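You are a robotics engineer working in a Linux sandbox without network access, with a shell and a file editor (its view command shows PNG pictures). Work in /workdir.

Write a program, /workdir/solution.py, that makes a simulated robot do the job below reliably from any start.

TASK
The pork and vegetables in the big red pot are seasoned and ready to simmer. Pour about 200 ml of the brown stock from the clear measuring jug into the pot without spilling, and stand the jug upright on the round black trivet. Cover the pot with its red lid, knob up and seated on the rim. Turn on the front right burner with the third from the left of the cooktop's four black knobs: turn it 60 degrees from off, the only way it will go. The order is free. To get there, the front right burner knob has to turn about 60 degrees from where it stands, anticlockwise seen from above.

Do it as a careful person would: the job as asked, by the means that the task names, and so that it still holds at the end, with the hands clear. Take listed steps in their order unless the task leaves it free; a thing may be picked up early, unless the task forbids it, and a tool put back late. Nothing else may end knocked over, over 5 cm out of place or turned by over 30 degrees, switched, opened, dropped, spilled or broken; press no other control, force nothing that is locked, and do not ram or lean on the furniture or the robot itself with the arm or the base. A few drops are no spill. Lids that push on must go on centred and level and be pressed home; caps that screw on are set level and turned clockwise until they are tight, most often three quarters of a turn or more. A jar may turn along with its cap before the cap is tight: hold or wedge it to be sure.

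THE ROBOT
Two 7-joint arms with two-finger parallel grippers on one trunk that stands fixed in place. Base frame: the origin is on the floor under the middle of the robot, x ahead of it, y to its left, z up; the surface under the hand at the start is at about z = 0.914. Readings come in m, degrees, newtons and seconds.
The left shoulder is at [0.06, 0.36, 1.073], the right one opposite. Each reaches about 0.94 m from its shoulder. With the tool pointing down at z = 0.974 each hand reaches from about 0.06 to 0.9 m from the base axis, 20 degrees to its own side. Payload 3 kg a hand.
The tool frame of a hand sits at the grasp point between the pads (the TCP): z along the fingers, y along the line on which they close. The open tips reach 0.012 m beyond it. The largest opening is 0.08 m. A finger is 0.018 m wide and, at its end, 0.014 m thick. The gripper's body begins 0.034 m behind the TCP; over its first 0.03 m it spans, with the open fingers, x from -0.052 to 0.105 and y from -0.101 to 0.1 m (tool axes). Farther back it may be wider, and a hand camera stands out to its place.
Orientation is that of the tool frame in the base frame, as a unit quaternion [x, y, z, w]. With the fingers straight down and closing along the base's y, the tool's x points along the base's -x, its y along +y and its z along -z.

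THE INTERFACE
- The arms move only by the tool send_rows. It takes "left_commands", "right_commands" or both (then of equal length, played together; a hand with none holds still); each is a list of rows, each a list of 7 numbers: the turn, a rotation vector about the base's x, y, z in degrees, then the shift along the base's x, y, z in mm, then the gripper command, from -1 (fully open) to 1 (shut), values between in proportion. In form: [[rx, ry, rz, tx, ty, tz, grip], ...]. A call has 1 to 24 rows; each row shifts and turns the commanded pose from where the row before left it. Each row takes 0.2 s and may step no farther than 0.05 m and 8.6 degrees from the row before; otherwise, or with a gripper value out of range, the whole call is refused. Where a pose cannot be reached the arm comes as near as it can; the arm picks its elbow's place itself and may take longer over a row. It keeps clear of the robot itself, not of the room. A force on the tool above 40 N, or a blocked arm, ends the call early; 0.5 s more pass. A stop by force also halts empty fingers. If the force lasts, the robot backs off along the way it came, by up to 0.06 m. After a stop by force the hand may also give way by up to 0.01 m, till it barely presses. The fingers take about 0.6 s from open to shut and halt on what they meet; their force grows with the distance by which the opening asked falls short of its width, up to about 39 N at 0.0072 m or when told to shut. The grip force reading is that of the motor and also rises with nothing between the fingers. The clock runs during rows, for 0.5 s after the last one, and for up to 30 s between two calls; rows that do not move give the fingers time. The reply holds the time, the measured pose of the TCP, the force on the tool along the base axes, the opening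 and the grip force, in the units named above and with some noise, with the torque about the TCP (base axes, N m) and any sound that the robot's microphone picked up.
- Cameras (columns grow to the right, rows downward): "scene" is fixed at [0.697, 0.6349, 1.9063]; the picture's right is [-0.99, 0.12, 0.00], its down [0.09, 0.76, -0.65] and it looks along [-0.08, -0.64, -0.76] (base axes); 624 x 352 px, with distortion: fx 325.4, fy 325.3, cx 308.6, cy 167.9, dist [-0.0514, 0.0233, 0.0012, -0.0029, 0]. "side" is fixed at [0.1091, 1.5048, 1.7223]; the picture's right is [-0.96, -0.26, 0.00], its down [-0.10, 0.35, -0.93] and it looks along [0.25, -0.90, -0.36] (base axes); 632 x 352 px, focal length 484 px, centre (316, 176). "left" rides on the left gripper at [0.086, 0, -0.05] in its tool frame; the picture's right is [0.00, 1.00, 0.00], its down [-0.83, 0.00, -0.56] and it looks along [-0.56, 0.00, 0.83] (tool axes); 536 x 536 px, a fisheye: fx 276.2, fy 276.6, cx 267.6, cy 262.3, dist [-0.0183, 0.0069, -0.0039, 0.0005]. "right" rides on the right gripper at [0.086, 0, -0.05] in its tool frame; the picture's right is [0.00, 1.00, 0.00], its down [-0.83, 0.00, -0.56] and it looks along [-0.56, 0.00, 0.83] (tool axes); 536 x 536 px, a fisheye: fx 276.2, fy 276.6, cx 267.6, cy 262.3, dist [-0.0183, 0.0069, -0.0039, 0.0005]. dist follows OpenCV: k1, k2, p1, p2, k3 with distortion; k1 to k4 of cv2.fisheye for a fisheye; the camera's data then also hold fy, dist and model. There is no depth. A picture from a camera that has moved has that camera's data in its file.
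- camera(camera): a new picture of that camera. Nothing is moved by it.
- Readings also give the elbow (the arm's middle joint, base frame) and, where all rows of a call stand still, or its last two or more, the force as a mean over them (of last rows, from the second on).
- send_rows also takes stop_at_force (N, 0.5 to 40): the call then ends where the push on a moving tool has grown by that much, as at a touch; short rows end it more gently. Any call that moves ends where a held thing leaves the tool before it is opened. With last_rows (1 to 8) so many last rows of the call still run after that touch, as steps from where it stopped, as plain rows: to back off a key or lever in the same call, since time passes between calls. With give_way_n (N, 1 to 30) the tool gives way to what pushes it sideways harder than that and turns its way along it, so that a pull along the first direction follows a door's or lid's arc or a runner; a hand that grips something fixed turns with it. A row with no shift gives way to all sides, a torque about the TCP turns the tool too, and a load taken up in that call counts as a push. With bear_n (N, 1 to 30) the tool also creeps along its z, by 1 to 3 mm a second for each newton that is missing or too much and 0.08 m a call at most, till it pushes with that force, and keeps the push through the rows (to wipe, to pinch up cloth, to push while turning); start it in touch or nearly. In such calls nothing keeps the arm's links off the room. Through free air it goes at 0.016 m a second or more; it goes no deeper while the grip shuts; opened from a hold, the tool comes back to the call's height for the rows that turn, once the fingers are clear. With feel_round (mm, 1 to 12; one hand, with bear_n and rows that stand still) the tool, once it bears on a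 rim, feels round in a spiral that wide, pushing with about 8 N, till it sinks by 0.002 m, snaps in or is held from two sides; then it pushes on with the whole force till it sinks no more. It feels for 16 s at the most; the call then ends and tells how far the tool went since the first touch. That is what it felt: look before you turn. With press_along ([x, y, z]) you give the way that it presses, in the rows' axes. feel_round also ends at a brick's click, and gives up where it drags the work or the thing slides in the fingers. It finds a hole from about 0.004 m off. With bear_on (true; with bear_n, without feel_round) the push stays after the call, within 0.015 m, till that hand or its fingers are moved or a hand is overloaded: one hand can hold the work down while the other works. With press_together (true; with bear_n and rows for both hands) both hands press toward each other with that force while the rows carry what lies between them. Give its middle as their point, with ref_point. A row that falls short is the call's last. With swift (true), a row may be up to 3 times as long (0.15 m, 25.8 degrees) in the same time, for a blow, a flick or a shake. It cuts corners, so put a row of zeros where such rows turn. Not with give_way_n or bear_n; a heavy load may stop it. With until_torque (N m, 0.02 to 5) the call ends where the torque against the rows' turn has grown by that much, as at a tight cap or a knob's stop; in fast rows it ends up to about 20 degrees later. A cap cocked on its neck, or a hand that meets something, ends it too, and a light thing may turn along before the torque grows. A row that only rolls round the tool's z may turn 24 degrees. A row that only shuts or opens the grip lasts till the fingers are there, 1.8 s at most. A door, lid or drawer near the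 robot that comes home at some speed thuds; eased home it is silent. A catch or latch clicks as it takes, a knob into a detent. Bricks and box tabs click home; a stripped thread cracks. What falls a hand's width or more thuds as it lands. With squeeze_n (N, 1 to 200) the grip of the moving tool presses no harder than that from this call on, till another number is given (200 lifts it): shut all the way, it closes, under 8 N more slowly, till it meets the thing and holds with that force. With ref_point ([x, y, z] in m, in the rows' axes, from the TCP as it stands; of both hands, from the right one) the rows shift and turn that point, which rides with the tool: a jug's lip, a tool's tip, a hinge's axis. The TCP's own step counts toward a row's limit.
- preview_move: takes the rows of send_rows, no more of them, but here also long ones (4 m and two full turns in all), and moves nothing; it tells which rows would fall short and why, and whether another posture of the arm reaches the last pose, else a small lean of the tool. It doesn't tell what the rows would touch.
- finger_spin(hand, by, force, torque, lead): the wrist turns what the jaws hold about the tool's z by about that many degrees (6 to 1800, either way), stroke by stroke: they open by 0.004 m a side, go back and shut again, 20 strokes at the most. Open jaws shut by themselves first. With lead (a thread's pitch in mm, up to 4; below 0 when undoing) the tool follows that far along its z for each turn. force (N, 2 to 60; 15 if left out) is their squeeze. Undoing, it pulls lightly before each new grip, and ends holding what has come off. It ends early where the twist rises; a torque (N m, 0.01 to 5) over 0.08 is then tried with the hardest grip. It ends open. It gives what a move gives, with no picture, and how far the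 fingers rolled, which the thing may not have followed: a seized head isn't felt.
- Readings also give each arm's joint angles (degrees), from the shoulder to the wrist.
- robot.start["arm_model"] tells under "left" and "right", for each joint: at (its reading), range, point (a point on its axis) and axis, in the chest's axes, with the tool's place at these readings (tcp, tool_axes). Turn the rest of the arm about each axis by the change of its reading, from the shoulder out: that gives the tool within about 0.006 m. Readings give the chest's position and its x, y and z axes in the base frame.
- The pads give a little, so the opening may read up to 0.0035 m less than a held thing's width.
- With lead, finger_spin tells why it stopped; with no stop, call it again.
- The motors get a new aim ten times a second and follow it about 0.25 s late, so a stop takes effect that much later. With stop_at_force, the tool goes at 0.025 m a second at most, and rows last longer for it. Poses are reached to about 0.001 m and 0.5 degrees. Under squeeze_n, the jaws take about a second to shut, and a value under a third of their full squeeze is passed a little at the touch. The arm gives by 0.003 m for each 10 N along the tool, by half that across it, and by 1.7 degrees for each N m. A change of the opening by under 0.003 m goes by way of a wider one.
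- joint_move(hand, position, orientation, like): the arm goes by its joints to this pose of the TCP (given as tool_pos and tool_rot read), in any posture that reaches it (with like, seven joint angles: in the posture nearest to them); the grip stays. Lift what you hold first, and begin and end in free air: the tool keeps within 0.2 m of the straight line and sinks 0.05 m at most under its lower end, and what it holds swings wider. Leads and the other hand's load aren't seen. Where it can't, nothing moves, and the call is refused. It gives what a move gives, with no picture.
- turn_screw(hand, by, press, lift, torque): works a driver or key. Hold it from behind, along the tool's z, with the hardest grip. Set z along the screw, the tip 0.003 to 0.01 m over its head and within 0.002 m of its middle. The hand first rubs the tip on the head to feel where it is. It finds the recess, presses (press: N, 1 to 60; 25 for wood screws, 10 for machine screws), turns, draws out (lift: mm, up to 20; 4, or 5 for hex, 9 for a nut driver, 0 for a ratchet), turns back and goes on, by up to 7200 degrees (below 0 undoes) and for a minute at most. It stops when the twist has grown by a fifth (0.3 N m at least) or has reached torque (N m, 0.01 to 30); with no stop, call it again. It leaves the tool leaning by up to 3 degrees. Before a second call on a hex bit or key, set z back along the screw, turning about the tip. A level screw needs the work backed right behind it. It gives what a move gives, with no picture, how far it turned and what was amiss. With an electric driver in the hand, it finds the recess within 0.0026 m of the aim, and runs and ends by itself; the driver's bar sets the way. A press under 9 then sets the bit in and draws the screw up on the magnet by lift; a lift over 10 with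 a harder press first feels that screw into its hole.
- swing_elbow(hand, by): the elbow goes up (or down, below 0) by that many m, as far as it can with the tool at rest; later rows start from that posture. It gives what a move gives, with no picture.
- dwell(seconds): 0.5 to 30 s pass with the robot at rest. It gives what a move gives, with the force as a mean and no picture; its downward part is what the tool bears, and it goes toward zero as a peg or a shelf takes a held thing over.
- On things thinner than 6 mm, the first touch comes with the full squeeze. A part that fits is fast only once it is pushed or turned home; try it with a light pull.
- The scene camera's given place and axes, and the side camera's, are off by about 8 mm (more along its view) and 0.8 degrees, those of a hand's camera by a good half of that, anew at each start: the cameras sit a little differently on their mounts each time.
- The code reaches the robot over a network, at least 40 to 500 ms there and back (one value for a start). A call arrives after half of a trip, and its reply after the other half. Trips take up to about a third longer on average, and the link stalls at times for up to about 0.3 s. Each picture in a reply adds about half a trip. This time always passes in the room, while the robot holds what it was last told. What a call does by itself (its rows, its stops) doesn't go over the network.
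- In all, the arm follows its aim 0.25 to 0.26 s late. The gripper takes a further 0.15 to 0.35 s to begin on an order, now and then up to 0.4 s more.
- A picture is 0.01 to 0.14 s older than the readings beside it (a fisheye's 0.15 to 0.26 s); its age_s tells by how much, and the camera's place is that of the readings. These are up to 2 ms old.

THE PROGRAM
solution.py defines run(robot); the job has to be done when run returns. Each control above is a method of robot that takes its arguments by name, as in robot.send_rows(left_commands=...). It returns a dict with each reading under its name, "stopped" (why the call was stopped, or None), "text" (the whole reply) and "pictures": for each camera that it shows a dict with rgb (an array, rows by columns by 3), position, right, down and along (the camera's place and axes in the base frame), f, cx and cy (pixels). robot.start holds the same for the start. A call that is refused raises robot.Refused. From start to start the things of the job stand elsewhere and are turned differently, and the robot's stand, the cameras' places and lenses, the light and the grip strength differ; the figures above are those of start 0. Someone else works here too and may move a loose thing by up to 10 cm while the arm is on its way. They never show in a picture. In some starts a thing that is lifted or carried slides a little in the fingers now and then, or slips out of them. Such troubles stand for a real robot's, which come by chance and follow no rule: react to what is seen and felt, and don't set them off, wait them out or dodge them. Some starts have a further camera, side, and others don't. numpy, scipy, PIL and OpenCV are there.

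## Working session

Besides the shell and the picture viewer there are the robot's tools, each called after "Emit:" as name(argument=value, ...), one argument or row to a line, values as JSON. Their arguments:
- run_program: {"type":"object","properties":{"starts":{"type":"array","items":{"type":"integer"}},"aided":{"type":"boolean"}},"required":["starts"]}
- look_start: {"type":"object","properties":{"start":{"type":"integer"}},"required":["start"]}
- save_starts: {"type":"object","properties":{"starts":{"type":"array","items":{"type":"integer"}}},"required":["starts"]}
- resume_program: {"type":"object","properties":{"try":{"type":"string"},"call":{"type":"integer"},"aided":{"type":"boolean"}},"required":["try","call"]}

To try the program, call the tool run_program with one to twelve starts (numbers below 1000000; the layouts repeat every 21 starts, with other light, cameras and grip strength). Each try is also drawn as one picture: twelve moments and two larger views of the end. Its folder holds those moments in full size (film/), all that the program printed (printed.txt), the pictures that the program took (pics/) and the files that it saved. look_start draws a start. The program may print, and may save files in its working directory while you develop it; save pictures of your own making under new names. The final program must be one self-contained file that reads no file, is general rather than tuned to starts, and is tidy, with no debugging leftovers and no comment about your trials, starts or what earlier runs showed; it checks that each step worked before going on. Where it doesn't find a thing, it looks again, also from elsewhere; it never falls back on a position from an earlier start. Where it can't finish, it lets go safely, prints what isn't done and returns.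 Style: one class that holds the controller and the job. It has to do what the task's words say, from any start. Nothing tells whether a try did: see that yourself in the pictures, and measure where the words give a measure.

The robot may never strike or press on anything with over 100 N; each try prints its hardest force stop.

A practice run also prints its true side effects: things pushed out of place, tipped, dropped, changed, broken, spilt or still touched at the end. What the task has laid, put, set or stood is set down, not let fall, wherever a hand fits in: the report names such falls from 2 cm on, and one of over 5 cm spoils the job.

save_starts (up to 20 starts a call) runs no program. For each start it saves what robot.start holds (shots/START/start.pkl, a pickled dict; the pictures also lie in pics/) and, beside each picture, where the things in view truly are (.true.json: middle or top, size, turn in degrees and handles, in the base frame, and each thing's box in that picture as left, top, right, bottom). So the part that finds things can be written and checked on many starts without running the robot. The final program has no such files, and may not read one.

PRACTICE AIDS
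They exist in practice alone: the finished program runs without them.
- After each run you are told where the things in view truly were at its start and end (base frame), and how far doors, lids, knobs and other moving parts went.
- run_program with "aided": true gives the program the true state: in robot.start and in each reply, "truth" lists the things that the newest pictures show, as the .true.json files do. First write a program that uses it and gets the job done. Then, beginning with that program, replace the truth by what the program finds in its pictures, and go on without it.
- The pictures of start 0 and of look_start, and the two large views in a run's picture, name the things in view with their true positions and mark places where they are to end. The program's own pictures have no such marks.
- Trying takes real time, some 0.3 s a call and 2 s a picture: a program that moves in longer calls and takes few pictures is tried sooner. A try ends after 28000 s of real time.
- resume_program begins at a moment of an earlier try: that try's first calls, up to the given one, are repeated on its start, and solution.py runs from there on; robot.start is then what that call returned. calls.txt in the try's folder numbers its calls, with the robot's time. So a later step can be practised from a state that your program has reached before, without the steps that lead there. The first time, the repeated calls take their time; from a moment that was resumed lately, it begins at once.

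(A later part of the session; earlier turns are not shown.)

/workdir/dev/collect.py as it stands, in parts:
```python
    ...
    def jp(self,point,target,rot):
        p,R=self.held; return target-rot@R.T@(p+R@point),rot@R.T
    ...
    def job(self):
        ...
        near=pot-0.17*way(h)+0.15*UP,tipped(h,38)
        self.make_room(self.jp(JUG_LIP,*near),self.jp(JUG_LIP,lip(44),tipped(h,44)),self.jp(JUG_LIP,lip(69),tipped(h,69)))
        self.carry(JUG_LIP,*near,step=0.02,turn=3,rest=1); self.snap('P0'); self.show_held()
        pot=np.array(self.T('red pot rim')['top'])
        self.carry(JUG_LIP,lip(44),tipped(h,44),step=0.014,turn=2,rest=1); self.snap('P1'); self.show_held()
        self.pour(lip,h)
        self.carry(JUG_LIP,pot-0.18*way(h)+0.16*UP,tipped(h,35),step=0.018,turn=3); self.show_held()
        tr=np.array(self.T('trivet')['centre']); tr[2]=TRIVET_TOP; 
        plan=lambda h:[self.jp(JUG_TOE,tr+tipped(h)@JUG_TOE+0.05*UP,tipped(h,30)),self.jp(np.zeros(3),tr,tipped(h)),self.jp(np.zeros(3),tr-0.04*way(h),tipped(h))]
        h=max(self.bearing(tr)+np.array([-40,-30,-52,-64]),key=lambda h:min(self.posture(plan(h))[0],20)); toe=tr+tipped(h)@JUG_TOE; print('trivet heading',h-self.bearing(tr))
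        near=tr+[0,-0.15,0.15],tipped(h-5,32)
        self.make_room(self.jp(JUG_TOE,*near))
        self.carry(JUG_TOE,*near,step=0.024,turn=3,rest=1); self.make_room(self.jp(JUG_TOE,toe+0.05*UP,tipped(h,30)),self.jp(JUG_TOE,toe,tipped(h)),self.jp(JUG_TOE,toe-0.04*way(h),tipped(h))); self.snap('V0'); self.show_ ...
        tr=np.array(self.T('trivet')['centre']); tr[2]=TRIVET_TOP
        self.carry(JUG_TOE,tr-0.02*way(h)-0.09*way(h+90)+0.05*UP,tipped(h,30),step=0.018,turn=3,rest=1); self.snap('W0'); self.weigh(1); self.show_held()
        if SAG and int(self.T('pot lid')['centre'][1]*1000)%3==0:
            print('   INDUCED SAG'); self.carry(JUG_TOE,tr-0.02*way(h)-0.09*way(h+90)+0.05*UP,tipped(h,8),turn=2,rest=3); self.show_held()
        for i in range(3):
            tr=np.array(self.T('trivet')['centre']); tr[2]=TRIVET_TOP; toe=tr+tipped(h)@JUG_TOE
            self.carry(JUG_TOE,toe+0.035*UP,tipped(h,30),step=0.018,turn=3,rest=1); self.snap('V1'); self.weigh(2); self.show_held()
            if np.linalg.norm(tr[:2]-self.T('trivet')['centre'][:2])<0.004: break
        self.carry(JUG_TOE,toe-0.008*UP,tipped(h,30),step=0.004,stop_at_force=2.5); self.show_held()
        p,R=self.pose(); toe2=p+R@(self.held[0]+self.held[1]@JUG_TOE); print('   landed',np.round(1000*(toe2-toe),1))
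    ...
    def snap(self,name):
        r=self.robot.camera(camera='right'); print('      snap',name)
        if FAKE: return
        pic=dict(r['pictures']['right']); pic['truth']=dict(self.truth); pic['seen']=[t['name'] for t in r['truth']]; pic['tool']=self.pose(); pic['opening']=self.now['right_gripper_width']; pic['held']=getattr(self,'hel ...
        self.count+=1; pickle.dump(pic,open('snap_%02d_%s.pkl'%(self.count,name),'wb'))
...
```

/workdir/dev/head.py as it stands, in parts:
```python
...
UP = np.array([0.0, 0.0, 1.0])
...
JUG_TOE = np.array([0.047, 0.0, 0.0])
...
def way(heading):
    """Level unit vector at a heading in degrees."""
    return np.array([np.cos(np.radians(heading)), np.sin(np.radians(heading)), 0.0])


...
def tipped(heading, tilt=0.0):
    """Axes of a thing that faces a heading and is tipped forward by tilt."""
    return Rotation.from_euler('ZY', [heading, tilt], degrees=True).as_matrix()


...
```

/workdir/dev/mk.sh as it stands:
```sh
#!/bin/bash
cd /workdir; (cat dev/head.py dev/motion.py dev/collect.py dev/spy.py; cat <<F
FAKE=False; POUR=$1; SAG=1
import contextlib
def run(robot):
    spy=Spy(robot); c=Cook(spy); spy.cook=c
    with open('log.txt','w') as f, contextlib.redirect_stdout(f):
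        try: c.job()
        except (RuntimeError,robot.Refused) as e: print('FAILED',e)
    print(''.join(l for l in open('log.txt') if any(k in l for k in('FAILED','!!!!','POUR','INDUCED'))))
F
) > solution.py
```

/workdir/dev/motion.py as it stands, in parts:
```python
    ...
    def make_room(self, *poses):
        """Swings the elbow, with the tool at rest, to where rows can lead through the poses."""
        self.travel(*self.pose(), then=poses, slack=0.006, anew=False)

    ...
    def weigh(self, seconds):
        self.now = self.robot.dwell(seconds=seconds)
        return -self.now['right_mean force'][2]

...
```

```bash
cd /workdir; python dev/fake.py 0 8 2>&1 | cut -c1-170 | sed 's/F \[0, 0, 0\] M \[0, 0, 0\] mF \[0, 0, 0\] g 0//' | tail -32;  python dev/fake.py 0 13 2>&1 | sed 's/F \[0, 0, 0\] M \[0, 0, 0\] mF \[0, 0, 0\] g 0//' | grep -v "jug in" | sed -n 48,85p | cut -c1-150
```

```text
 76.0    1 send [ 0.765  -0.3695  1.2431]  w 0.0 q [  -1   15    2   80   -6   65 -165] m43 elb -0.361   
 78.2    1 send [ 0.7135 -0.3579  1.2308]  w 0.0 q [  -1   -4    1  117  -24   24 -149] m56 elb -0.359   
 80.6    1 send [ 0.5881 -0.3296  1.2899]  w 0.0 q [  -2  -29    4  136  -31   22 -141] m38 elb -0.351   
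      jug in hand: centre [-14.  -0.  72.] handle [  10.  263. -167.] tilt 0 (meant 35) w 0.0000 Mh 0.000 dc 0.0271
trivet heading -40.0
 85.2    1 send [0.4707 0.0588 1.2602]  w 0.0 q [  -2  -23   47  125  -39   31 -110] m49 elb -0.297   
      snap V0
      jug in hand: centre [-14.   0.  72.] handle [ 118. -121.  -60.] tilt 0 (meant 32) w 0.0000 Mh 0.000 dc 0.0315
 87.9    1 send [0.4637 0.1115 1.1585]  w 0.0 q [-23 -16  71 125 -63  24 -86] m48 elb -0.264   
      snap W0
 89.9    1 dwel [0.4637 0.1115 1.1585]  w 0.0 q [-23 -16  71 125 -63  24 -86] m48 elb -0.264   
      jug in hand: centre [-15.  -0.  72.] handle [  48. -180.   14.] tilt 0 (meant 30) w 0.0000 Mh 0.000 dc 0.0345
 92.3    1 send [0.5114 0.213  1.1435]  w 0.0 q [-72 -26 119 105 -47  24 -94] m45 elb -0.171   
      snap V1
 95.3    1 dwel [0.5114 0.213  1.1435]  w 0.0 q [-72 -26 119 105 -47  24 -94] m45 elb -0.171   
      jug in hand: centre [-15.  -0.  72.] handle [ -18. -270.   -6.] tilt 0 (meant 30) w 0.0000 Mh 0.000 dc 0.0345
 98.3    1 send [0.5114 0.213  1.1005]  w 0.0 q [-72 -31 118 106 -49  20 -89] m45 elb -0.152   
      jug in hand: centre [-15.  -0.  72.] handle [ -39. -270.   31.] tilt 0 (meant 30) w 0.0000 Mh 0.000 dc 0.0344
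   landed [-0. -0. -8.]
101.3    1 send [0.4684 0.2043 1.0811]  w 0.0 q [-53 -49  98 114 -64  12 -59] m45 elb -0.114   
      jug in hand: centre [-15.  -0.  72.] handle [ -28. -270.   52.] tilt 0 (meant 15) w 0.0000 Mh 0.000 dc 0.0549
104.3    1 send [0.4317 0.1968 1.051 ]  w 0.0 q [-44 -72  92 119 -70  12 -35] m27 elb -0.091   
      jug in hand: centre [-15.   0.  72.] handle [ -12. -270.   70.] tilt 0 (meant 0) w 0.0000 Mh 0.000 dc 0.0715
106.7    1 send [0.4317 0.1968 1.051 ]  w 0.0 q [-44 -72  92 119 -70  12 -35] m27 elb -0.091   
      jug in hand: centre [-15.   0.  72.] handle [ -12. -270.   70.] tilt 0 (meant 0) w 0.0000 Mh 0.000 dc 0.0715
   height 0.11899701267870466
108.3    1 send [0.4317 0.1968 1.051 ]  w 0.07 q [-44 -72  92 119 -70  12 -35] m27 elb -0.091   
110.1    1 send [0.3926 0.1887 1.0509]  w 0.07 q [-37 -70  91 124 -68  15 -37] m29 elb -0.114   
      snap V2
   jug off [ -0.  -0. -18.]
112.2    1 send [0.3926 0.1886 1.1409]  w 0.07 q [-34 -61  84 123 -69  16 -48] m38 elb -0.140   

 64.3    1 send [0.5058 0.0169 1.2729]  w 0.0 q [-16 -14  64 109 -47  65 -91] m65 elb -0.278   
 69.3    1 send [ 0.557  -0.3632  1.287 ]  w 0.0 q [   0  -34    1  139  -30   27 -142] m34 elb -0.359   
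      snap P0
 72.6    1 send [ 0.6667 -0.3957  1.2307]  w 0.0 q [   0  -12   -4  125  -26   23 -147] m48 elb -0.365   
      snap P1
 75.1    1 send [ 0.7173 -0.4107  1.243 ]  w 0.0 q [   4    6   -7   93   -4   61 -166] m43 elb -0.363   
 77.3    1 send [ 0.6667 -0.3957  1.2307]  w 0.0 q [   2  -12   -5  125  -27   23 -146] m48 elb -0.366   
 79.7    1 send [ 0.5435 -0.3592  1.2898]  w 0.0 q [   0  -37    1  142  -34   25 -139] m31 elb -0.358   
trivet heading -40.0
 84.5    1 send [0.445  0.0643 1.2602]  w 0.0 q [   2  -25   44  127  -38   30 -111] m46 elb -0.305   
      snap V0
 87.2    1 send [0.4413 0.1168 1.1584]  w 0.0 q [-19 -20  68 128 -59  21 -88] m46 elb -0.263   
      snap W0
 89.2    1 dwel [0.4413 0.1168 1.1584]  w 0.0 q [-19 -20  68 128 -59  21 -88] m46 elb -0.263   
 91.6    1 send [0.4855 0.22   1.1434]  w 0.0 q [-67 -25 116 107 -49  24 -93] m48 elb -0.177   
      snap V1
 94.6    1 dwel [0.4855 0.22   1.1434]  w 0.0 q [-67 -25 116 107 -49  24 -93] m48 elb -0.177   
 97.6    1 send [0.4855 0.22   1.1004]  w 0.0 q [-67 -30 116 109 -50  19 -88] m48 elb -0.157   
   landed [-0. -0. -8.]
100.6    1 send [0.4428 0.2097 1.0811]  w 0.0 q [-49 -49  96 116 -65  12 -58] m44 elb -0.121   
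103.6    1 send [0.4064 0.201  1.051 ]  w 0.0 q [-41 -73  91 121 -70  12 -34] m26 elb -0.101   
106.0    1 send [0.4064 0.201  1.051 ]  w 0.0 q [-41 -73  91 121 -70  12 -34] m26 elb -0.101   
   height 0.11896349594154854
107.6    1 send [0.4064 0.201  1.051 ]  w 0.07 q [-41 -73  91 121 -70  12 -34] m26 elb -0.101   
109.4    1 send [0.3676 0.1916 1.0509]  w 0.07 q [-34 -70  91 126 -68  15 -37] m28 elb -0.127   
      snap V2
   jug off [ -0.  -0. -18.]
111.5    1 send [0.3676 0.1915 1.1409]  w 0.07 q [-30 -61  83 125 -69  16 -48] m37 elb -0.152   
113.5    1 join [0.3841 0.1955 1.1562]  w 0.07 q [-30 -17  91 119 -62  34 -80] m55 elb -0.242   
115.2    1 join [0.3924 0.1975 1.1639]  w 0.07 q [-11  14  83 112 -70  56 -88] m62 elb -0.296   
116.7    1 join [0.4007 0.1995 1.1716]  w 0.07 q [  -3   15   73  104  -51   59 -103] m69 elb -0.286   
      snap V3
118.6    1 send [0.4007 0.1995 1.1716]  w 0.08 q [  -3   15   73  104  -51   59 -103] m69 elb -0.286   
120.2    1 join [0.4375 0.1222 1.176 ]  w 0.08 q [  -6   -8   60  117  -27   43 -118] m56 elb -0.288   
121.6    1 join [0.4744 0.0448 1.1804]  w 0.08 q [  -7  -19   52  126  -16   36 -130] m47 elb -0.289   
123.0    1 join [ 0.5484 -0.1097  1.1888]  w 0.08 q [ -14  -25   41  136   -7   26 -147] m37 elb -0.289   
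124.3    1 join [ 0.6223 -0.2642  1.1974]  w 0.08 q [ -22  -20   30  136   -9   16 -156] m37 elb -0.307   
125.7    1 join [ 0.6962 -0.4187  1.206 ]  w 0.08 q [ -30   -6   23  126  -12   10 -163] m43 elb -0.352   
```

```bash
cd /workdir; python - <<'E'
s=open('dev/collect.py').read()
s=s.replace("self.make_room(self.jp(JUG_TOE,toe+0.05*UP,tipped(h,30)),self.jp(JUG_TOE,toe,tipped(h)),self.jp(JUG_TOE,toe-0.04*way(h),tipped(h))); self.snap('V0')",
"self.make_room(self.jp(JUG_TOE,tr-0.02*way(h)-0.09*way(h+90)+0.05*UP,tipped(h,30)),*plan(h)); self.snap('V0')")
s=s.replace("self.snap('W0'); self.weigh(1);","self.make_room(*plan(h)); self.snap('W0'); self.weigh(1);")
s=s.replace("plan=lambda h:[self.jp(JUG_TOE,tr+tipped(h)@JUG_TOE+0.05*UP,tipped(h,30)),","plan=lambda h:[self.jp(JUG_TOE,tr+tipped(h)@JUG_TOE+0.035*UP,tipped(h,30)),self.jp(JUG_TOE,tr+tipped(h)@JUG_TOE,tipped(h,30)),")
open('dev/collect.py','w').write(s)
E
dev/mk.sh 1; python dev/fake.py 0 2>&1 | cut -c1-150
```

```text
0 t 189 swiv 32 {'m': 24.819, 'elb': -0.376, 'err': 0.0, 'post': 0.201, 'left': 0.295, 'hand': 0.031} 
1 t 195 swiv 34 {'m': 10.239, 'elb': -0.377, 'err': 0.0, 'post': 0.129, 'left': 0.252, 'hand': 0.07} 
2 t 192 swiv 35 {'m': 23.649, 'elb': -0.378, 'err': 0.0, 'post': 0.147, 'left': 0.281, 'hand': 0.089} 
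3 t 196 swiv 34 {'m': 21.864, 'elb': -0.397, 'err': 0.0, 'post': 0.168, 'left': 0.296, 'hand': 0.094} 
4 t 190 swiv 32 {'m': 29.779, 'elb': -0.365, 'err': 0.0, 'post': 0.183, 'left': 0.277, 'hand': 0.074} 
5 t 192 swiv 34 {'m': 24.798, 'elb': -0.376, 'err': 0.0, 'post': 0.216, 'left': 0.31, 'hand': 0.093} 
6 t 194 swiv 34 {'m': 16.915, 'elb': -0.382, 'err': 0.0, 'post': 0.102, 'left': 0.233, 'hand': 0.052} 
7 t 189 swiv 35 {'m': 16.741, 'elb': -0.383, 'err': 0.0, 'post': 0.099, 'left': 0.313, 'hand': 0.088} 
8 t 197 swiv 36 {'m': 25.174, 'elb': -0.378, 'err': 0.0, 'post': 0.139, 'left': 0.306, 'hand': 0.093} 
9 t 187 swiv 32 {'m': 14.131, 'elb': -0.375, 'err': 0.0, 'post': 0.164, 'left': 0.35, 'hand': 0.088} 
10 t 195 swiv 34 {'m': 21.064, 'elb': -0.378, 'err': 0.0, 'post': 0.184, 'left': 0.268, 'hand': 0.064} 
11 t 194 swiv 33 {'m': 33.278, 'elb': -0.371, 'err': 0.0, 'post': 0.221, 'left': 0.354, 'hand': 0.093} 
12 t 188 swiv 35 {'m': 16.976, 'elb': -0.371, 'err': 0.0, 'post': 0.138, 'left': 0.33, 'hand': 0.071} 
13 t 194 swiv 33 {'m': 15.732, 'elb': -0.383, 'err': 0.0, 'post': 0.167, 'left': 0.279, 'hand': 0.078} 
14 t 188 swiv 31 {'m': 24.314, 'elb': -0.372, 'err': 0.0, 'post': 0.162, 'left': 0.304, 'hand': 0.076} 
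15 t 168 swiv 29 {'m': 26.154, 'elb': -0.364, 'err': 0.0, 'post': 0.241, 'left': 0.311, 'hand': 0.078} 
16 t 190 swiv 33 {'m': 25.312, 'elb': -0.38, 'err': 0.0, 'post': 0.193, 'left': 0.244, 'hand': 0.093} 
17 t 193 swiv 35 {'m': 13.24, 'elb': -0.375, 'err': 0.0, 'post': 0.122, 'left': 0.312, 'hand': 0.074} 
18 t 190 swiv 33 {'m': 24.814, 'elb': -0.376, 'err': 0.0, 'post': 0.155, 'left': 0.342, 'hand': 0.092} 
19 t 194 swiv 35 {'m': 32.872, 'elb': -0.38, 'err': 0.0, 'post': 0.216, 'left': 0.372, 'hand': 0.086} 
20 t 198 swiv 36 {'m': 24.794, 'elb': -0.376, 'err': 0.0, 'post': 0.137, 'left': 0.309, 'hand': 0.073} 
```

Emit:
run_program(
  starts=[102,104,107,110,113,114,115,116,117,118,119,120],
  aided=true,
)

```text
start 102: the program ran to its end; ended at 80 s after 52 calls; force stops 0; side effects: stock jug tipped; stock jug is still touched; picture: runs/013_start102/film.png
truly, at the start (base frame, m): stock jug middle [0.49, -0.103, 0.986], turned -162.0 degrees; cast iron pot middle [0.9, -0.4, 0.999], turned -97.0 degrees; trivet middle [0.507, 0.132, 0.923], turned -95.0 degrees; pot lid middle [0.54, -0.371, 0.948], turned -90.0 degrees; red pot rim top [0.9, -0.4, 1.054], turned -90.0 degrees; front right burner knob middle [0.719, -0.278, 0.925], turned to 0.0 degrees (shut 0.0, open 150.0)
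truly, at the end (base frame, m): stock jug middle [0.713, -0.358, 1.142], turned 167.0 degrees; cast iron pot middle [0.9, -0.4, 0.999], turned -97.0 degrees; trivet middle [0.507, 0.132, 0.923], turned -95.0 degrees; pot lid middle [0.54, -0.371, 0.948], turned -90.0 degrees; red pot rim top [0.9, -0.4, 1.054], turned -90.0 degrees; front right burner knob middle [0.719, -0.278, 0.925], turned to 0.0 degrees (shut 0.0, open 150.0); smoked pork chunk middle [0.812, -0.436, 0.965], turned -90.0 degrees; onion sliver middle [0.85, -0.334, 0.969], turned -92.0 degrees; smoked pork chunk middle [0.862, -0.385, 0.965], turned -95.0 degrees; carrot slice middle [0.817, -0.459, 0.962], turned -84.0 degrees; onion piece middle [0.85, -0.318, 0.96], turned -90.0 degrees; rear right burner knob middle [0.719, -0.378, 0.925], turned to 0.0 degrees (shut 0.0, open 150.0); onion sliver middle [0.841, -0.461, 0.96], turned -82.0 degrees; onion wedge middle [0.858, -0.327, 0.953], turned 137.0 degrees; onion piece middle [0.834, -0.47, 0.96], turned -91.0 degrees; smoked pork chunk middle [0.865, -0.441, 0.963], turned -92.0 degrees
truly, parts that move: front right burner knob turns from 0 (shut) to 150 (open) degrees: 0 at the start, 0 to 0 on the way, 0 at the end; rear right burner knob turns from 0 (shut) to 150 (open) degrees: 0 at the start, 0 to 0 on the way, 0 at the end; front left burner knob turns from 0 (shut) to 150 (open) degrees: 0 at the start, 0 to 0 on the way, 0 at the end; rear left burner knob turns from 0 (shut) to 150 (open) degrees: 0 at the start, 0 to 0 on the way, 0 at the end; oven mode dial turns from 0 (shut) to 270 (open) degrees: 0 at the start, 0 to 0 on the way, 0 at the end; oven temperature dial turns from 0 (shut) to 260 (open) degrees: 0 at the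 start, 0 to 0 on the way, 0 at the end
FAILED the controller broke the call off; the robot may have moved

start 104: the program ran to its end; ended at 93 s after 56 calls; force stops 0; side effects: stock jug tipped; stock jug is still touched; picture: runs/013_start104/film.png
truly, at the start (base frame, m): stock jug middle [0.47, -0.066, 0.986], turned -59.0 degrees; cast iron pot middle [0.9, -0.4, 0.999], turned -98.0 degrees; trivet middle [0.491, 0.206, 0.923], turned 42.0 degrees; pot lid middle [0.54, -0.371, 0.948], turned -90.0 degrees; red pot rim top [0.9, -0.4, 1.054], turned -90.0 degrees; front right burner knob middle [0.719, -0.278, 0.925], turned to 0.0 degrees (shut 0.0, open 150.0)
truly, at the end (base frame, m): stock jug middle [0.729, -0.361, 1.143], turned 167.0 degrees; cast iron pot middle [0.9, -0.4, 0.999], turned -98.0 degrees; trivet middle [0.491, 0.206, 0.923], turned 42.0 degrees; pot lid middle [0.54, -0.371, 0.948], turned -90.0 degrees; red pot rim top [0.9, -0.4, 1.054], turned -90.0 degrees; front right burner knob middle [0.719, -0.278, 0.925], turned to 0.0 degrees (shut 0.0, open 150.0); smoked pork chunk middle [0.812, -0.436, 0.965], turned -90.0 degrees; carrot slice middle [0.817, -0.459, 0.962], turned -84.0 degrees; rear right burner knob middle [0.719, -0.378, 0.925], turned to 0.0 degrees (shut 0.0, open 150.0); onion sliver middle [0.841, -0.461, 0.96], turned -82.0 degrees; onion piece middle [0.834, -0.47, 0.96], turned -91.0 degrees; onion piece middle [0.881, -0.326, 0.956], turned -84.0 degrees; carrot slice middle [0.866, -0.51, 0.981], turned -88.0 degrees; bell pepper piece middle [0.85, -0.488, 0.96], turned -92.0 degrees; smoked pork chunk middle [0.87, -0.502, 0.972], turned -87.0 degrees; onion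 sliver middle [0.88, -0.496, 0.976], turned -93.0 degrees
truly, parts that move: front right burner knob turns from 0 (shut) to 150 (open) degrees: 0 at the start, 0 to 0 on the way, 0 at the end; rear right burner knob turns from 0 (shut) to 150 (open) degrees: 0 at the start, 0 to 0 on the way, 0 at the end; front left burner knob turns from 0 (shut) to 150 (open) degrees: 0 at the start, 0 to 0 on the way, 0 at the end; rear left burner knob turns from 0 (shut) to 150 (open) degrees: 0 at the start, 0 to 0 on the way, 0 at the end; oven mode dial turns from 0 (shut) to 270 (open) degrees: 0 at the start, 0 to 0 on the way, 0 at the end; oven temperature dial turns from 0 (shut) to 260 (open) degrees: 0 at the start, 0 to 0 on the way, 0 at the end
FAILED the controller broke the call off; the robot may have moved

start 107: the program ran to its end; ended at 88 s after 55 calls; force stops 0; side effects: stock jug tipped; stock jug is still touched; picture: runs/013_start107/film.png
truly, at the start (base frame, m): stock jug middle [0.471, -0.087, 0.986], turned 59.0 degrees; cast iron pot middle [0.9, -0.4, 0.999], turned -97.0 degrees; trivet middle [0.53, 0.268, 0.923], turned -8.0 degrees; pot lid middle [0.523, -0.454, 0.948], turned 169.0 degrees; red pot rim top [0.9, -0.4, 1.054], turned -90.0 degrees; front right burner knob middle [0.719, -0.278, 0.925], turned to 0.0 degrees (shut 0.0, open 150.0)
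truly, at the end (base frame, m): stock jug middle [0.735, -0.363, 1.148], turned 166.0 degrees; cast iron pot middle [0.9, -0.4, 0.999], turned -97.0 degrees; trivet middle [0.53, 0.268, 0.923], turned -8.0 degrees; pot lid middle [0.523, -0.454, 0.948], turned 169.0 degrees; red pot rim top [0.9, -0.4, 1.054], turned -90.0 degrees; front right burner knob middle [0.719, -0.278, 0.925], turned to 0.0 degrees (shut 0.0, open 150.0); smoked pork chunk middle [0.812, -0.436, 0.965], turned -90.0 degrees; onion sliver middle [0.85, -0.334, 0.969], turned -92.0 degrees; onion piece middle [0.85, -0.318, 0.96], turned -90.0 degrees; carrot slice middle [0.817, -0.459, 0.962], turned -84.0 degrees; onion sliver middle [0.841, -0.461, 0.96], turned -82.0 degrees; onion wedge middle [0.858, -0.327, 0.953], turned 137.0 degrees; smoked pork chunk middle [0.865, -0.442, 0.963], turned -91.0 degrees; onion piece middle [0.834, -0.47, 0.96], turned -91.0 degrees; rear right burner knob middle [0.719, -0.378, 0.925], turned to 0.0 degrees (shut 0.0, open 150.0); carrot slice middle [0.858, -0.475, 0.965], turned -85.0 degrees
truly, parts that move: front right burner knob turns from 0 (shut) to 150 (open) degrees: 0 at the start, 0 to 0 on the way, 0 at the end; rear right burner knob turns from 0 (shut) to 150 (open) degrees: 0 at the start, 0 to 0 on the way, 0 at the end; front left burner knob turns from 0 (shut) to 150 (open) degrees: 0 at the start, 0 to 0 on the way, 0 at the end; rear left burner knob turns from 0 (shut) to 150 (open) degrees: 0 at the start, 0 to 0 on the way, 0 at the end; oven mode dial turns from 0 (shut) to 270 (open) degrees: 0 at the start, 0 to 0 on the way, 0 at the end; oven temperature dial turns from 0 (shut) to 260 (open) degrees: 0 at the start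, 0 to 0 on the way, 0 at the end
FAILED the controller broke the call off; the robot may have moved

start 110: the program ran to its end; ended at 92 s after 55 calls; force stops 0; side effects: stock jug tipped; stock jug is still touched; picture: runs/013_start110/film.png
truly, at the start (base frame, m): stock jug middle [0.563, -0.114, 0.986], turned -139.0 degrees; cast iron pot middle [0.9, -0.4, 0.999], turned -98.0 degrees; trivet middle [0.55, 0.222, 0.923], turned -165.0 degrees; pot lid middle [0.54, -0.371, 0.948], turned -90.0 degrees; red pot rim top [0.9, -0.4, 1.054], turned -90.0 degrees; front right burner knob middle [0.719, -0.278, 0.925], turned to 0.0 degrees (shut 0.0, open 150.0)
truly, at the end (base frame, m): stock jug middle [0.727, -0.36, 1.144], turned 167.0 degrees; cast iron pot middle [0.9, -0.4, 0.999], turned -98.0 degrees; trivet middle [0.55, 0.222, 0.923], turned -165.0 degrees; pot lid middle [0.54, -0.371, 0.948], turned -90.0 degrees; red pot rim top [0.9, -0.4, 1.054], turned -90.0 degrees; front right burner knob middle [0.719, -0.278, 0.925], turned to 0.0 degrees (shut 0.0, open 150.0); carrot slice middle [0.817, -0.459, 0.962], turned -84.0 degrees; rear right burner knob middle [0.719, -0.378, 0.925], turned to 0.0 degrees (shut 0.0, open 150.0); onion sliver middle [0.841, -0.461, 0.96], turned -82.0 degrees; onion piece middle [0.834, -0.47, 0.96], turned -91.0 degrees; smoked pork chunk middle [0.863, -0.445, 0.963], turned -89.0 degrees; onion piece middle [0.88, -0.324, 0.956], turned -79.0 degrees; carrot slice middle [0.858, -0.475, 0.965], turned -85.0 degrees; onion piece middle [0.857, -0.467, 0.96], turned -90.0 degrees; carrot slice middle [0.866, -0.51, 0.981], turned -88.0 degrees; bell pepper piece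 middle [0.85, -0.488, 0.96], turned -92.0 degrees
truly, parts that move: front right burner knob turns from 0 (shut) to 150 (open) degrees: 0 at the start, 0 to 0 on the way, 0 at the end; rear right burner knob turns from 0 (shut) to 150 (open) degrees: 0 at the start, 0 to 0 on the way, 0 at the end; front left burner knob turns from 0 (shut) to 150 (open) degrees: 0 at the start, 0 to 0 on the way, 0 at the end; rear left burner knob turns from 0 (shut) to 150 (open) degrees: 0 at the start, 0 to 0 on the way, 0 at the end; oven mode dial turns from 0 (shut) to 270 (open) degrees: 0 at the start, 0 to 0 on the way, 0 at the end; oven temperature dial turns from 0 (shut) to 260 (open) degrees: 0 at the start, 0 to 0 on the way, 0 at the end; pepper mill crank turns from 0 (shut) to 360 (open) degrees: 0 at the start, 0 to 0 on the way, 0 at the end
FAILED the controller broke the call off; the robot may have moved

start 113: the program ran to its end; ended at 105 s after 57 calls; force stops 0; side effects: stock jug tipped; stock jug is still touched; picture: runs/013_start113/film.png
truly, at the start (base frame, m): stock jug middle [0.478, -0.058, 0.986], turned 4.0 degrees; cast iron pot middle [0.9, -0.4, 0.999], turned -98.0 degrees; trivet middle [0.516, 0.214, 0.923], turned 112.0 degrees; pot lid middle [0.534, -0.445, 0.948], turned 162.0 degrees; red pot rim top [0.9, -0.4, 1.054], turned -90.0 degrees; front right burner knob middle [0.719, -0.278, 0.925], turned to 0.0 degrees (shut 0.0, open 150.0); rear right burner knob middle [0.719, -0.378, 0.925], turned to 0.0 degrees (shut 0.0, open 150.0); front left burner knob middle [0.719, 0.007, 0.925], turned to 0.0 degrees (shut 0.0, open 150.0); rear left burner knob middle [0.719, 0.107, 0.925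], turned to 0.0 degrees (shut 0.0, open 150.0); coarse salt cap middle [0.735, 0.24, 0.989], turned -78.0 degrees
truly, at the end (base frame, m): stock jug middle [0.729, -0.361, 1.144], turned 167.0 degrees; cast iron pot middle [0.9, -0.4, 0.999], turned -98.0 degrees; trivet middle [0.516, 0.214, 0.923], turned 112.0 degrees; pot lid middle [0.534, -0.445, 0.948], turned 162.0 degrees; red pot rim top [0.9, -0.4, 1.054], turned -90.0 degrees; front right burner knob middle [0.719, -0.278, 0.925], turned to 0.0 degrees (shut 0.0, open 150.0); smoked pork chunk middle [0.806, -0.434, 0.963], turned -83.0 degrees; rear right burner knob middle [0.719, -0.378, 0.925], turned to 0.0 degrees (shut 0.0, open 150.0); onion piece middle [0.834, -0.47, 0.96], turned -91.0 degrees; carrot slice middle [0.858, -0.475, 0.965], turned -87.0 degrees; onion piece middle [0.858, -0.467, 0.96], turned -90.0 degrees; carrot slice middle [0.866, -0.51, 0.981], turned -88.0 degrees; bell pepper piece middle [0.85, -0.488, 0.96], turned -92.0 degrees; smoked pork chunk middle [0.87, -0.502, 0.972], turned -87.0 degrees; onion sliver middle [0.88, -0.496, 0.976], turned -94.0 degrees; carrot slice middle [0.875, -0.478, 0.962], turned -125.0 degrees
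truly, parts that move: front right burner knob turns from 0 (shut) to 150 (open) degrees: 0 at the start, 0 to 0 on the way, 0 at the end; rear right burner knob turns from 0 (shut) to 150 (open) degrees: 0 at the start, 0 to 0 on the way, 0 at the end; front left burner knob turns from 0 (shut) to 150 (open) degrees: 0 at the start, 0 to 0 on the way, 0 at the end; rear left burner knob turns from 0 (shut) to 150 (open) degrees: 0 at the start, 0 to 0 on the way, 0 at the end; oven mode dial turns from 0 (shut) to 270 (open) degrees: 0 at the start, 0 to 0 on the way, 0 at the end; oven temperature dial turns from 0 (shut) to 260 (open) degrees: 0 at the start, 0 to 0 on the way, 0 at the end
FAILED the controller broke the call off; the robot may have moved

start 114: the program ran to its end; ended at 84 s after 54 calls; force stops 0; side effects: stock jug tipped; stock jug is still touched; picture: runs/013_start114/film.png
truly, at the start (base frame, m): stock jug middle [0.466, -0.121, 0.986], turned 170.0 degrees; cast iron pot middle [0.85, -0.4, 0.999], turned -98.0 degrees; trivet middle [0.513, 0.132, 0.923], turned -17.0 degrees; pot lid middle [0.471, -0.408, 0.948], turned -94.0 degrees; red pot rim top [0.85, -0.4, 1.054], turned -90.0 degrees; front right burner knob middle [0.669, -0.278, 0.925], turned to 0.0 degrees (shut 0.0, open 150.0); coarse salt cap middle [0.685, 0.24, 0.989], turned -78.0 degrees; saucepan lid middle [0.815, -0.014, 1.059], turned 45.0 degrees; front left burner knob middle [0.669, 0.007, 0.925], turned to 0.0 degrees (shut 0.0, open 150.0); rear left burner knob middle [0.669, 0.107, 0.925], turned to 0.0 degrees (shut 0.0, open 150.0)
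truly, at the end (base frame, m): stock jug middle [0.685, -0.363, 1.148], turned 167.0 degrees; cast iron pot middle [0.85, -0.4, 0.999], turned -98.0 degrees; trivet middle [0.513, 0.132, 0.923], turned -17.0 degrees; pot lid middle [0.471, -0.408, 0.948], turned -94.0 degrees; red pot rim top [0.85, -0.4, 1.054], turned -90.0 degrees; front right burner knob middle [0.669, -0.278, 0.925], turned to 0.0 degrees (shut 0.0, open 150.0); smoked pork chunk middle [0.756, -0.434, 0.963], turned -84.0 degrees; onion sliver middle [0.8, -0.334, 0.968], turned -94.0 degrees; onion piece middle [0.8, -0.318, 0.96], turned -90.0 degrees; carrot slice middle [0.767, -0.459, 0.962], turned -85.0 degrees; onion sliver middle [0.791, -0.461, 0.96], turned -82.0 degrees; onion wedge middle [0.808, -0.327, 0.953], turned 137.0 degrees; smoked pork chunk middle [0.816, -0.443, 0.963], turned -79.0 degrees; onion piece middle [0.784, -0.47, 0.96], turned -91.0 degrees; rear right burner knob middle [0.669, -0.378, 0.925], turned to 0.0 degrees (shut 0.0, open 150.0); carrot slice middle [0.808, -0.475, 0.965], turned -86.0 degrees
truly, parts that move: front right burner knob turns from 0 (shut) to 150 (open) degrees: 0 at the start, 0 to 0 on the way, 0 at the end; front left burner knob turns from 0 (shut) to 150 (open) degrees: 0 at the start, 0 to 0 on the way, 0 at the end; rear left burner knob turns from 0 (shut) to 150 (open) degrees: 0 at the start, 0 to 0 on the way, 0 at the end; rear right burner knob turns from 0 (shut) to 150 (open) degrees: 0 at the start, 0 to 0 on the way, 0 at the end; oven mode dial turns from 0 (shut) to 270 (open) degrees: 0 at the start, 0 to 0 on the way, 0 at the end; oven temperature dial turns from 0 (shut) to 260 (open) degrees: 0 at the start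, 0 to 0 on the way, 0 at the end
FAILED the controller broke the call off; the robot may have moved

start 115: the program ran to its end; ended at 80 s after 51 calls; force stops 0; side effects: stock jug tipped; stock jug is still touched; picture: runs/013_start115/film.png
truly, at the start (base frame, m): stock jug middle [0.516, 0.017, 0.986], turned -142.0 degrees; cast iron pot middle [0.9, -0.4, 0.999], turned -98.0 degrees; trivet middle [0.552, 0.308, 0.923], turned -75.0 degrees; pot lid middle [0.51, -0.44, 0.948], turned 7.0 degrees; red pot rim top [0.9, -0.4, 1.054], turned -90.0 degrees; front right burner knob middle [0.719, -0.278, 0.925], turned to 0.0 degrees (shut 0.0, open 150.0); coarse salt cap middle [0.735, 0.24, 0.989], turned -78.0 degrees; front left burner knob middle [0.719, 0.007, 0.925], turned to 0.0 degrees (shut 0.0, open 150.0); rear left burner knob middle [0.719, 0.107, 0.925], turned to 0.0 degrees (shut 0.0, open 150.0)
truly, at the end (base frame, m): stock jug middle [0.723, -0.36, 1.145], turned 167.0 degrees; cast iron pot middle [0.9, -0.4, 0.999], turned -98.0 degrees; trivet middle [0.552, 0.308, 0.923], turned -75.0 degrees; pot lid middle [0.51, -0.44, 0.948], turned 7.0 degrees; red pot rim top [0.9, -0.4, 1.054], turned -90.0 degrees; front right burner knob middle [0.719, -0.278, 0.925], turned to 0.0 degrees (shut 0.0, open 150.0); onion piece middle [0.85, -0.319, 0.96], turned -90.0 degrees; carrot slice middle [0.817, -0.459, 0.962], turned -84.0 degrees; rear right burner knob middle [0.719, -0.378, 0.925], turned to 0.0 degrees (shut 0.0, open 150.0); onion sliver middle [0.841, -0.461, 0.96], turned -82.0 degrees; onion wedge middle [0.858, -0.327, 0.953], turned 137.0 degrees; onion piece middle [0.834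, -0.47, 0.96], turned -91.0 degrees; smoked pork chunk middle [0.865, -0.441, 0.963], turned -92.0 degrees; onion wedge middle [0.866, -0.429, 0.953], turned -128.0 degrees; carrot slice middle [0.858, -0.475, 0.965], turned -87.0 degrees; onion piece middle [0.884, -0.326, 0.956], turned -85.0 degrees
truly, parts that move: front right burner knob turns from 0 (shut) to 150 (open) degrees: 0 at the start, 0 to 0 on the way, 0 at the end; front left burner knob turns from 0 (shut) to 150 (open) degrees: 0 at the start, 0 to 0 on the way, 0 at the end; rear left burner knob turns from 0 (shut) to 150 (open) degrees: 0 at the start, 0 to 0 on the way, 0 at the end; rear right burner knob turns from 0 (shut) to 150 (open) degrees: 0 at the start, 0 to 0 on the way, 0 at the end; oven mode dial turns from 0 (shut) to 270 (open) degrees: 0 at the start, 0 to 0 on the way, 0 at the end; pepper mill crank turns from 0 (shut) to 360 (open) degrees: 0 at the start, 0 to 0 on the way, 0 at the end; oven temperature dial turns from 0 (shut) to 260 (open) degrees: 0 at the start, 0 to 0 on the way, 0 at the end; top drawer slides from 0 (shut) to 475 (open) mm: 0 at the start, 0 to 0 on the way, 0 at the end
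FAILED the controller broke the call off; the robot may have moved

start 116: the program ran to its end; ended at 91 s after 55 calls; force stops 0; side effects: stock jug tipped; stock jug is still touched; picture: runs/013_start116/film.png
truly, at the start (base frame, m): stock jug middle [0.591, -0.075, 0.986], turned -91.0 degrees; cast iron pot middle [0.95, -0.4, 0.999], turned -98.0 degrees; trivet middle [0.57, 0.145, 0.923], turned 68.0 degrees; pot lid middle [0.59, -0.371, 0.948], turned -90.0 degrees; red pot rim top [0.95, -0.4, 1.054], turned -90.0 degrees; front right burner knob middle [0.769, -0.278, 0.925], turned to 0.0 degrees (shut 0.0, open 150.0)
truly, at the end (base frame, m): stock jug middle [0.78, -0.361, 1.144], turned 167.0 degrees; cast iron pot middle [0.95, -0.4, 0.999], turned -98.0 degrees; trivet middle [0.57, 0.145, 0.923], turned 68.0 degrees; pot lid middle [0.59, -0.371, 0.948], turned -90.0 degrees; red pot rim top [0.95, -0.4, 1.054], turned -90.0 degrees; front right burner knob middle [0.769, -0.278, 0.925], turned to 0.0 degrees (shut 0.0, open 150.0); carrot slice middle [0.867, -0.459, 0.962], turned -84.0 degrees; rear right burner knob middle [0.769, -0.378, 0.925], turned to 0.0 degrees (shut 0.0, open 150.0); onion sliver middle [0.891, -0.461, 0.96], turned -82.0 degrees; onion piece middle [0.884, -0.47, 0.96], turned -91.0 degrees; onion piece middle [0.908, -0.467, 0.96], turned -90.0 degrees; carrot slice middle [0.916, -0.51, 0.981], turned -88.0 degrees; bell pepper piece middle [0.9, -0.488, 0.96], turned -92.0 degrees; onion sliver middle [0.966, -0.369, 0.96], turned -76.0 degrees; smoked pork chunk middle [0.92, -0.502, 0.972], turned -87.0 degrees; onion sliver middle [0.93, -0.496, 0.976], turned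 -94.0 degrees
truly, parts that move: front right burner knob turns from 0 (shut) to 150 (open) degrees: 0 at the start, 0 to 0 on the way, 0 at the end; rear right burner knob turns from 0 (shut) to 150 (open) degrees: 0 at the start, 0 to 0 on the way, 0 at the end; front left burner knob turns from 0 (shut) to 150 (open) degrees: 0 at the start, 0 to 0 on the way, 0 at the end; oven mode dial turns from 0 (shut) to 270 (open) degrees: 0 at the start, 0 to 0 on the way, 0 at the end; rear left burner knob turns from 0 (shut) to 150 (open) degrees: 0 at the start, 0 to 0 on the way, 0 at the end; oven temperature dial turns from 0 (shut) to 260 (open) degrees: 0 at the start, 0 to 0 on the way, 0 at the end; pepper mill crank turns from 0 (shut) to 360 (open) degrees: 0 at the start, 0 to 0 on the way, 0 at the end
FAILED the controller broke the call off; the robot may have moved

start 117: the program ran to its end; ended at 83 s after 55 calls; force stops 0; side effects: stock jug tipped; stock jug is still touched; picture: runs/013_start117/film.png
truly, at the start (base frame, m): stock jug middle [0.473, -0.07, 0.986], turned 80.0 degrees; cast iron pot middle [0.85, -0.35, 0.999], turned -98.0 degrees; trivet middle [0.437, 0.239, 0.923], turned 95.0 degrees; pot lid middle [0.49, -0.321, 0.948], turned -90.0 degrees; red pot rim top [0.85, -0.35, 1.054], turned -90.0 degrees; front right burner knob middle [0.669, -0.228, 0.925], turned to 0.0 degrees (shut 0.0, open 150.0)
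truly, at the end (base frame, m): stock jug middle [0.679, -0.323, 1.148], turned 170.0 degrees; cast iron pot middle [0.85, -0.35, 0.999], turned -98.0 degrees; trivet middle [0.437, 0.239, 0.923], turned 95.0 degrees; pot lid middle [0.49, -0.321, 0.948], turned -90.0 degrees; red pot rim top [0.85, -0.35, 1.054], turned -90.0 degrees; front right burner knob middle [0.669, -0.228, 0.925], turned to 0.0 degrees (shut 0.0, open 150.0); carrot slice middle [0.749, -0.355, 0.962], turned -91.0 degrees; smoked pork chunk middle [0.762, -0.386, 0.965], turned -90.0 degrees; onion piece middle [0.775, -0.345, 0.96], turned -90.0 degrees; carrot slice middle [0.767, -0.409, 0.962], turned -84.0 degrees; onion sliver middle [0.809, -0.295, 0.96], turned -76.0 degrees; onion sliver middle [0.791, -0.411, 0.96], turned -82.0 degrees; onion piece middle [0.801, -0.267, 0.96], turned -89.0 degrees; smoked pork chunk middle [0.814, -0.391, 0.963], turned -92.0 degrees; onion piece middle [0.784, -0.42, 0.96], turned -91.0 degrees; onion wedge middle [0.808, -0.277, 0.953], turned 138.0 degrees
truly, parts that move: front right burner knob turns from 0 (shut) to 150 (open) degrees: 0 at the start, 0 to 0 on the way, 0 at the end; rear right burner knob turns from 0 (shut) to 150 (open) degrees: 0 at the start, 0 to 0 on the way, 0 at the end; front left burner knob turns from 0 (shut) to 150 (open) degrees: 0 at the start, 0 to 0 on the way, 0 at the end; rear left burner knob turns from 0 (shut) to 150 (open) degrees: 0 at the start, 0 to 0 on the way, 0 at the end; oven mode dial turns from 0 (shut) to 270 (open) degrees: 0 at the start, 0 to 0 on the way, 0 at the end; oven temperature dial turns from 0 (shut) to 260 (open) degrees: 0 at the start, 0 to 0 on the way, 0 at the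 end
FAILED the controller broke the call off; the robot may have moved

start 118: the program ran to its end; ended at 218 s after 130 calls; force stops 0; side effects: none; picture: runs/013_start118/film.png
truly, at the start (base frame, m): stock jug middle [0.516, 0.018, 0.986], turned -3.0 degrees; cast iron pot middle [0.85, -0.45, 0.999], turned -98.0 degrees; trivet middle [0.49, 0.221, 0.923], turned -154.0 degrees; pot lid middle [0.472, -0.452, 0.948], turned 85.0 degrees; red pot rim top [0.85, -0.45, 1.054], turned -90.0 degrees; front right burner knob middle [0.669, -0.328, 0.925], turned to 0.0 degrees (shut 0.0, open 150.0); rear right burner knob middle [0.669, -0.428, 0.925], turned to 0.0 degrees (shut 0.0, open 150.0)
truly, at the end (base frame, m): stock jug middle [0.476, 0.218, 1.004], turned -167.0 degrees; cast iron pot middle [0.85, -0.45, 0.999], turned -98.0 degrees; trivet middle [0.49, 0.221, 0.923], turned -154.0 degrees; pot lid middle [0.851, -0.451, 1.084], turned 134.0 degrees; red pot rim top [0.85, -0.45, 1.054], turned -90.0 degrees; front right burner knob middle [0.669, -0.328, 0.925], turned to 60.1 degrees (shut 0.0, open 150.0); front left burner knob middle [0.669, -0.043, 0.925], turned to 0.0 degrees (shut 0.0, open 150.0); saucepan lid middle [0.815, -0.064, 1.059], turned 45.0 degrees; rear right burner knob middle [0.669, -0.428, 0.925], turned to 0.0 degrees (shut 0.0, open 150.0); wooden spatula middle [0.789, -0.252, 0.923], turned 3.0 degrees; rear left burner knob middle [0.669, 0.057, 0.925], turned to 0.0 degrees (shut 0.0, open 150.0)
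truly, parts that move: front right burner knob turns from 0 (shut) to 150 (open) degrees: 0 at the start, 0 to 60.1 on the way, 60.1 at the end; rear right burner knob turns from 0 (shut) to 150 (open) degrees: 0 at the start, 0 to 0 on the way, 0 at the end; front left burner knob turns from 0 (shut) to 150 (open) degrees: 0 at the start, 0 to 0 on the way, 0 at the end; rear left burner knob turns from 0 (shut) to 150 (open) degrees: 0 at the start, 0 to 0 on the way, 0 at the end; oven mode dial turns from 0 (shut) to 270 (open) degrees: 0 at the start, 0 to 0 on the way, 0 at the end; pepper mill crank turns from 0 (shut) to 360 (open) degrees: 0 at the start, 0 to 0 on the way, 0 at the end; top drawer slides from 0 (shut) to 475 (open) mm: 0 at the start, 0 to 0 on the way, 0 at the end; oven temperature dial turns from 0 (shut) to 260 (open) degrees: 0 at the start, 0 to 0 on the way, 0 at the end
POUR tilt 61.5 out 130.47910295616722
POUR tilt 64.2808358817533 out 213.04791029561676

start 119: the program ran to its end; ended at 90 s after 53 calls; force stops 0; side effects: stock jug tipped; stock jug is still touched; picture: runs/013_start119/film.png
truly, at the start (base frame, m): stock jug middle [0.473, -0.073, 0.986], turned -173.0 degrees; cast iron pot middle [0.9, -0.35, 0.999], turned -97.0 degrees; trivet middle [0.552, 0.235, 0.923], turned -55.0 degrees; pot lid middle [0.539, -0.381, 0.948], turned 6.0 degrees; red pot rim top [0.9, -0.35, 1.054], turned -90.0 degrees; front right burner knob middle [0.719, -0.228, 0.925], turned to 0.0 degrees (shut 0.0, open 150.0); rear right burner knob middle [0.719, -0.328, 0.925], turned to 0.0 degrees (shut 0.0, open 150.0); smoked pork chunk middle [0.812, -0.386, 0.965], turned -90.0 degrees
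truly, at the end (base frame, m): stock jug middle [0.731, -0.322, 1.149], turned 172.0 degrees; cast iron pot middle [0.9, -0.35, 0.999], turned -97.0 degrees; trivet middle [0.552, 0.235, 0.923], turned -55.0 degrees; pot lid middle [0.539, -0.381, 0.948], turned 6.0 degrees; red pot rim top [0.9, -0.35, 1.054], turned -90.0 degrees; front right burner knob middle [0.719, -0.228, 0.925], turned to 0.0 degrees (shut 0.0, open 150.0); smoked pork chunk middle [0.812, -0.386, 0.965], turned -90.0 degrees; onion sliver middle [0.85, -0.284, 0.969], turned -92.0 degrees; carrot slice middle [0.817, -0.409, 0.962], turned -84.0 degrees; onion piece middle [0.85, -0.268, 0.96], turned -89.0 degrees; onion sliver middle [0.841, -0.41, 0.96], turned -82.0 degrees; smoked pork chunk middle [0.856, -0.304, 0.954], turned -59.0 degrees; onion piece middle [0.834, -0.42, 0.96], turned -91.0 degrees; carrot slice middle [0.858, -0.425, 0.965], turned -84.0 degrees; onion piece middle [0.856, -0.417, 0.96], turned -91.0 degrees; rear right burner knob middle [0.719, -0.328, 0.925], turned to 0.0 degrees (shut 0.0, open 150.0)
truly, parts that move: front right burner knob turns from 0 (shut) to 150 (open) degrees: 0 at the start, 0 to 0 on the way, 0 at the end; rear right burner knob turns from 0 (shut) to 150 (open) degrees: 0 at the start, 0 to 0 on the way, 0 at the end; front left burner knob turns from 0 (shut) to 150 (open) degrees: 0 at the start, 0 to 0 on the way, 0 at the end; oven mode dial turns from 0 (shut) to 270 (open) degrees: 0 at the start, 0 to 0 on the way, 0 at the end; rear left burner knob turns from 0 (shut) to 150 (open) degrees: 0 at the start, 0 to 0 on the way, 0 at the end; oven temperature dial turns from 0 (shut) to 260 (open) degrees: 0 at the start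, 0 to 0 on the way, 0 at the end
FAILED the controller broke the call off; the robot may have moved

start 120: the program ran to its end; ended at 69 s after 43 calls; force stops 0; side effects: stock jug tipped; stock jug is still touched; picture: runs/013_start120/film.png
truly, at the start (base frame, m): stock jug middle [0.601, -0.048, 0.986], turned 150.0 degrees; cast iron pot middle [0.95, -0.35, 0.999], turned -97.0 degrees; trivet middle [0.606, 0.353, 0.923], turned 75.0 degrees; pot lid middle [0.55, -0.334, 0.948], turned 2.0 degrees; red pot rim top [0.95, -0.35, 1.054], turned -90.0 degrees; front right burner knob middle [0.769, -0.228, 0.925], turned to 0.0 degrees (shut 0.0, open 150.0)
truly, at the end (base frame, m): stock jug middle [0.776, -0.322, 1.144], turned 171.0 degrees; cast iron pot middle [0.95, -0.35, 0.999], turned -97.0 degrees; trivet middle [0.606, 0.353, 0.923], turned 75.0 degrees; pot lid middle [0.55, -0.334, 0.948], turned 2.0 degrees; red pot rim top [0.95, -0.35, 1.054], turned -90.0 degrees; front right burner knob middle [0.769, -0.228, 0.925], turned to 0.0 degrees (shut 0.0, open 150.0); smoked pork chunk middle [0.862, -0.386, 0.965], turned -90.0 degrees; onion piece middle [0.9, -0.268, 0.96], turned -90.0 degrees; onion sliver middle [0.891, -0.411, 0.96], turned -82.0 degrees; rear right burner knob middle [0.769, -0.328, 0.925], turned to 0.0 degrees (shut 0.0, open 150.0); onion piece middle [0.884, -0.42, 0.96], turned -91.0 degrees; carrot slice middle [0.908, -0.425, 0.965], turned -85.0 degrees; onion piece middle [0.908, -0.417, 0.96], turned -90.0 degrees; carrot slice middle [0.916, -0.46, 0.981], turned -88.0 degrees; onion piece middle [0.932, -0.276, 0.956], turned -85.0 degrees; bell pepper piece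 middle [0.9, -0.438, 0.96], turned -92.0 degrees
truly, parts that move: front right burner knob turns from 0 (shut) to 150 (open) degrees: 0 at the start, 0 to 0 on the way, 0 at the end; rear right burner knob turns from 0 (shut) to 150 (open) degrees: 0 at the start, 0 to 0 on the way, 0 at the end; front left burner knob turns from 0 (shut) to 150 (open) degrees: 0 at the start, 0 to 0 on the way, 0 at the end; oven mode dial turns from 0 (shut) to 270 (open) degrees: 0 at the start, 0 to 0 on the way, 0 at the end; rear left burner knob turns from 0 (shut) to 150 (open) degrees: 0 at the start, 0 to 0 on the way, 0 at the end; oven temperature dial turns from 0 (shut) to 260 (open) degrees: 0 at the start, 0 to 0 on the way, 0 at the end; pepper mill crank turns from 0 (shut) to 360 (open) degrees: 0 at the start, 0 to 0 on the way, 0 at the end
FAILED the controller broke the call off; the robot may have moved
```

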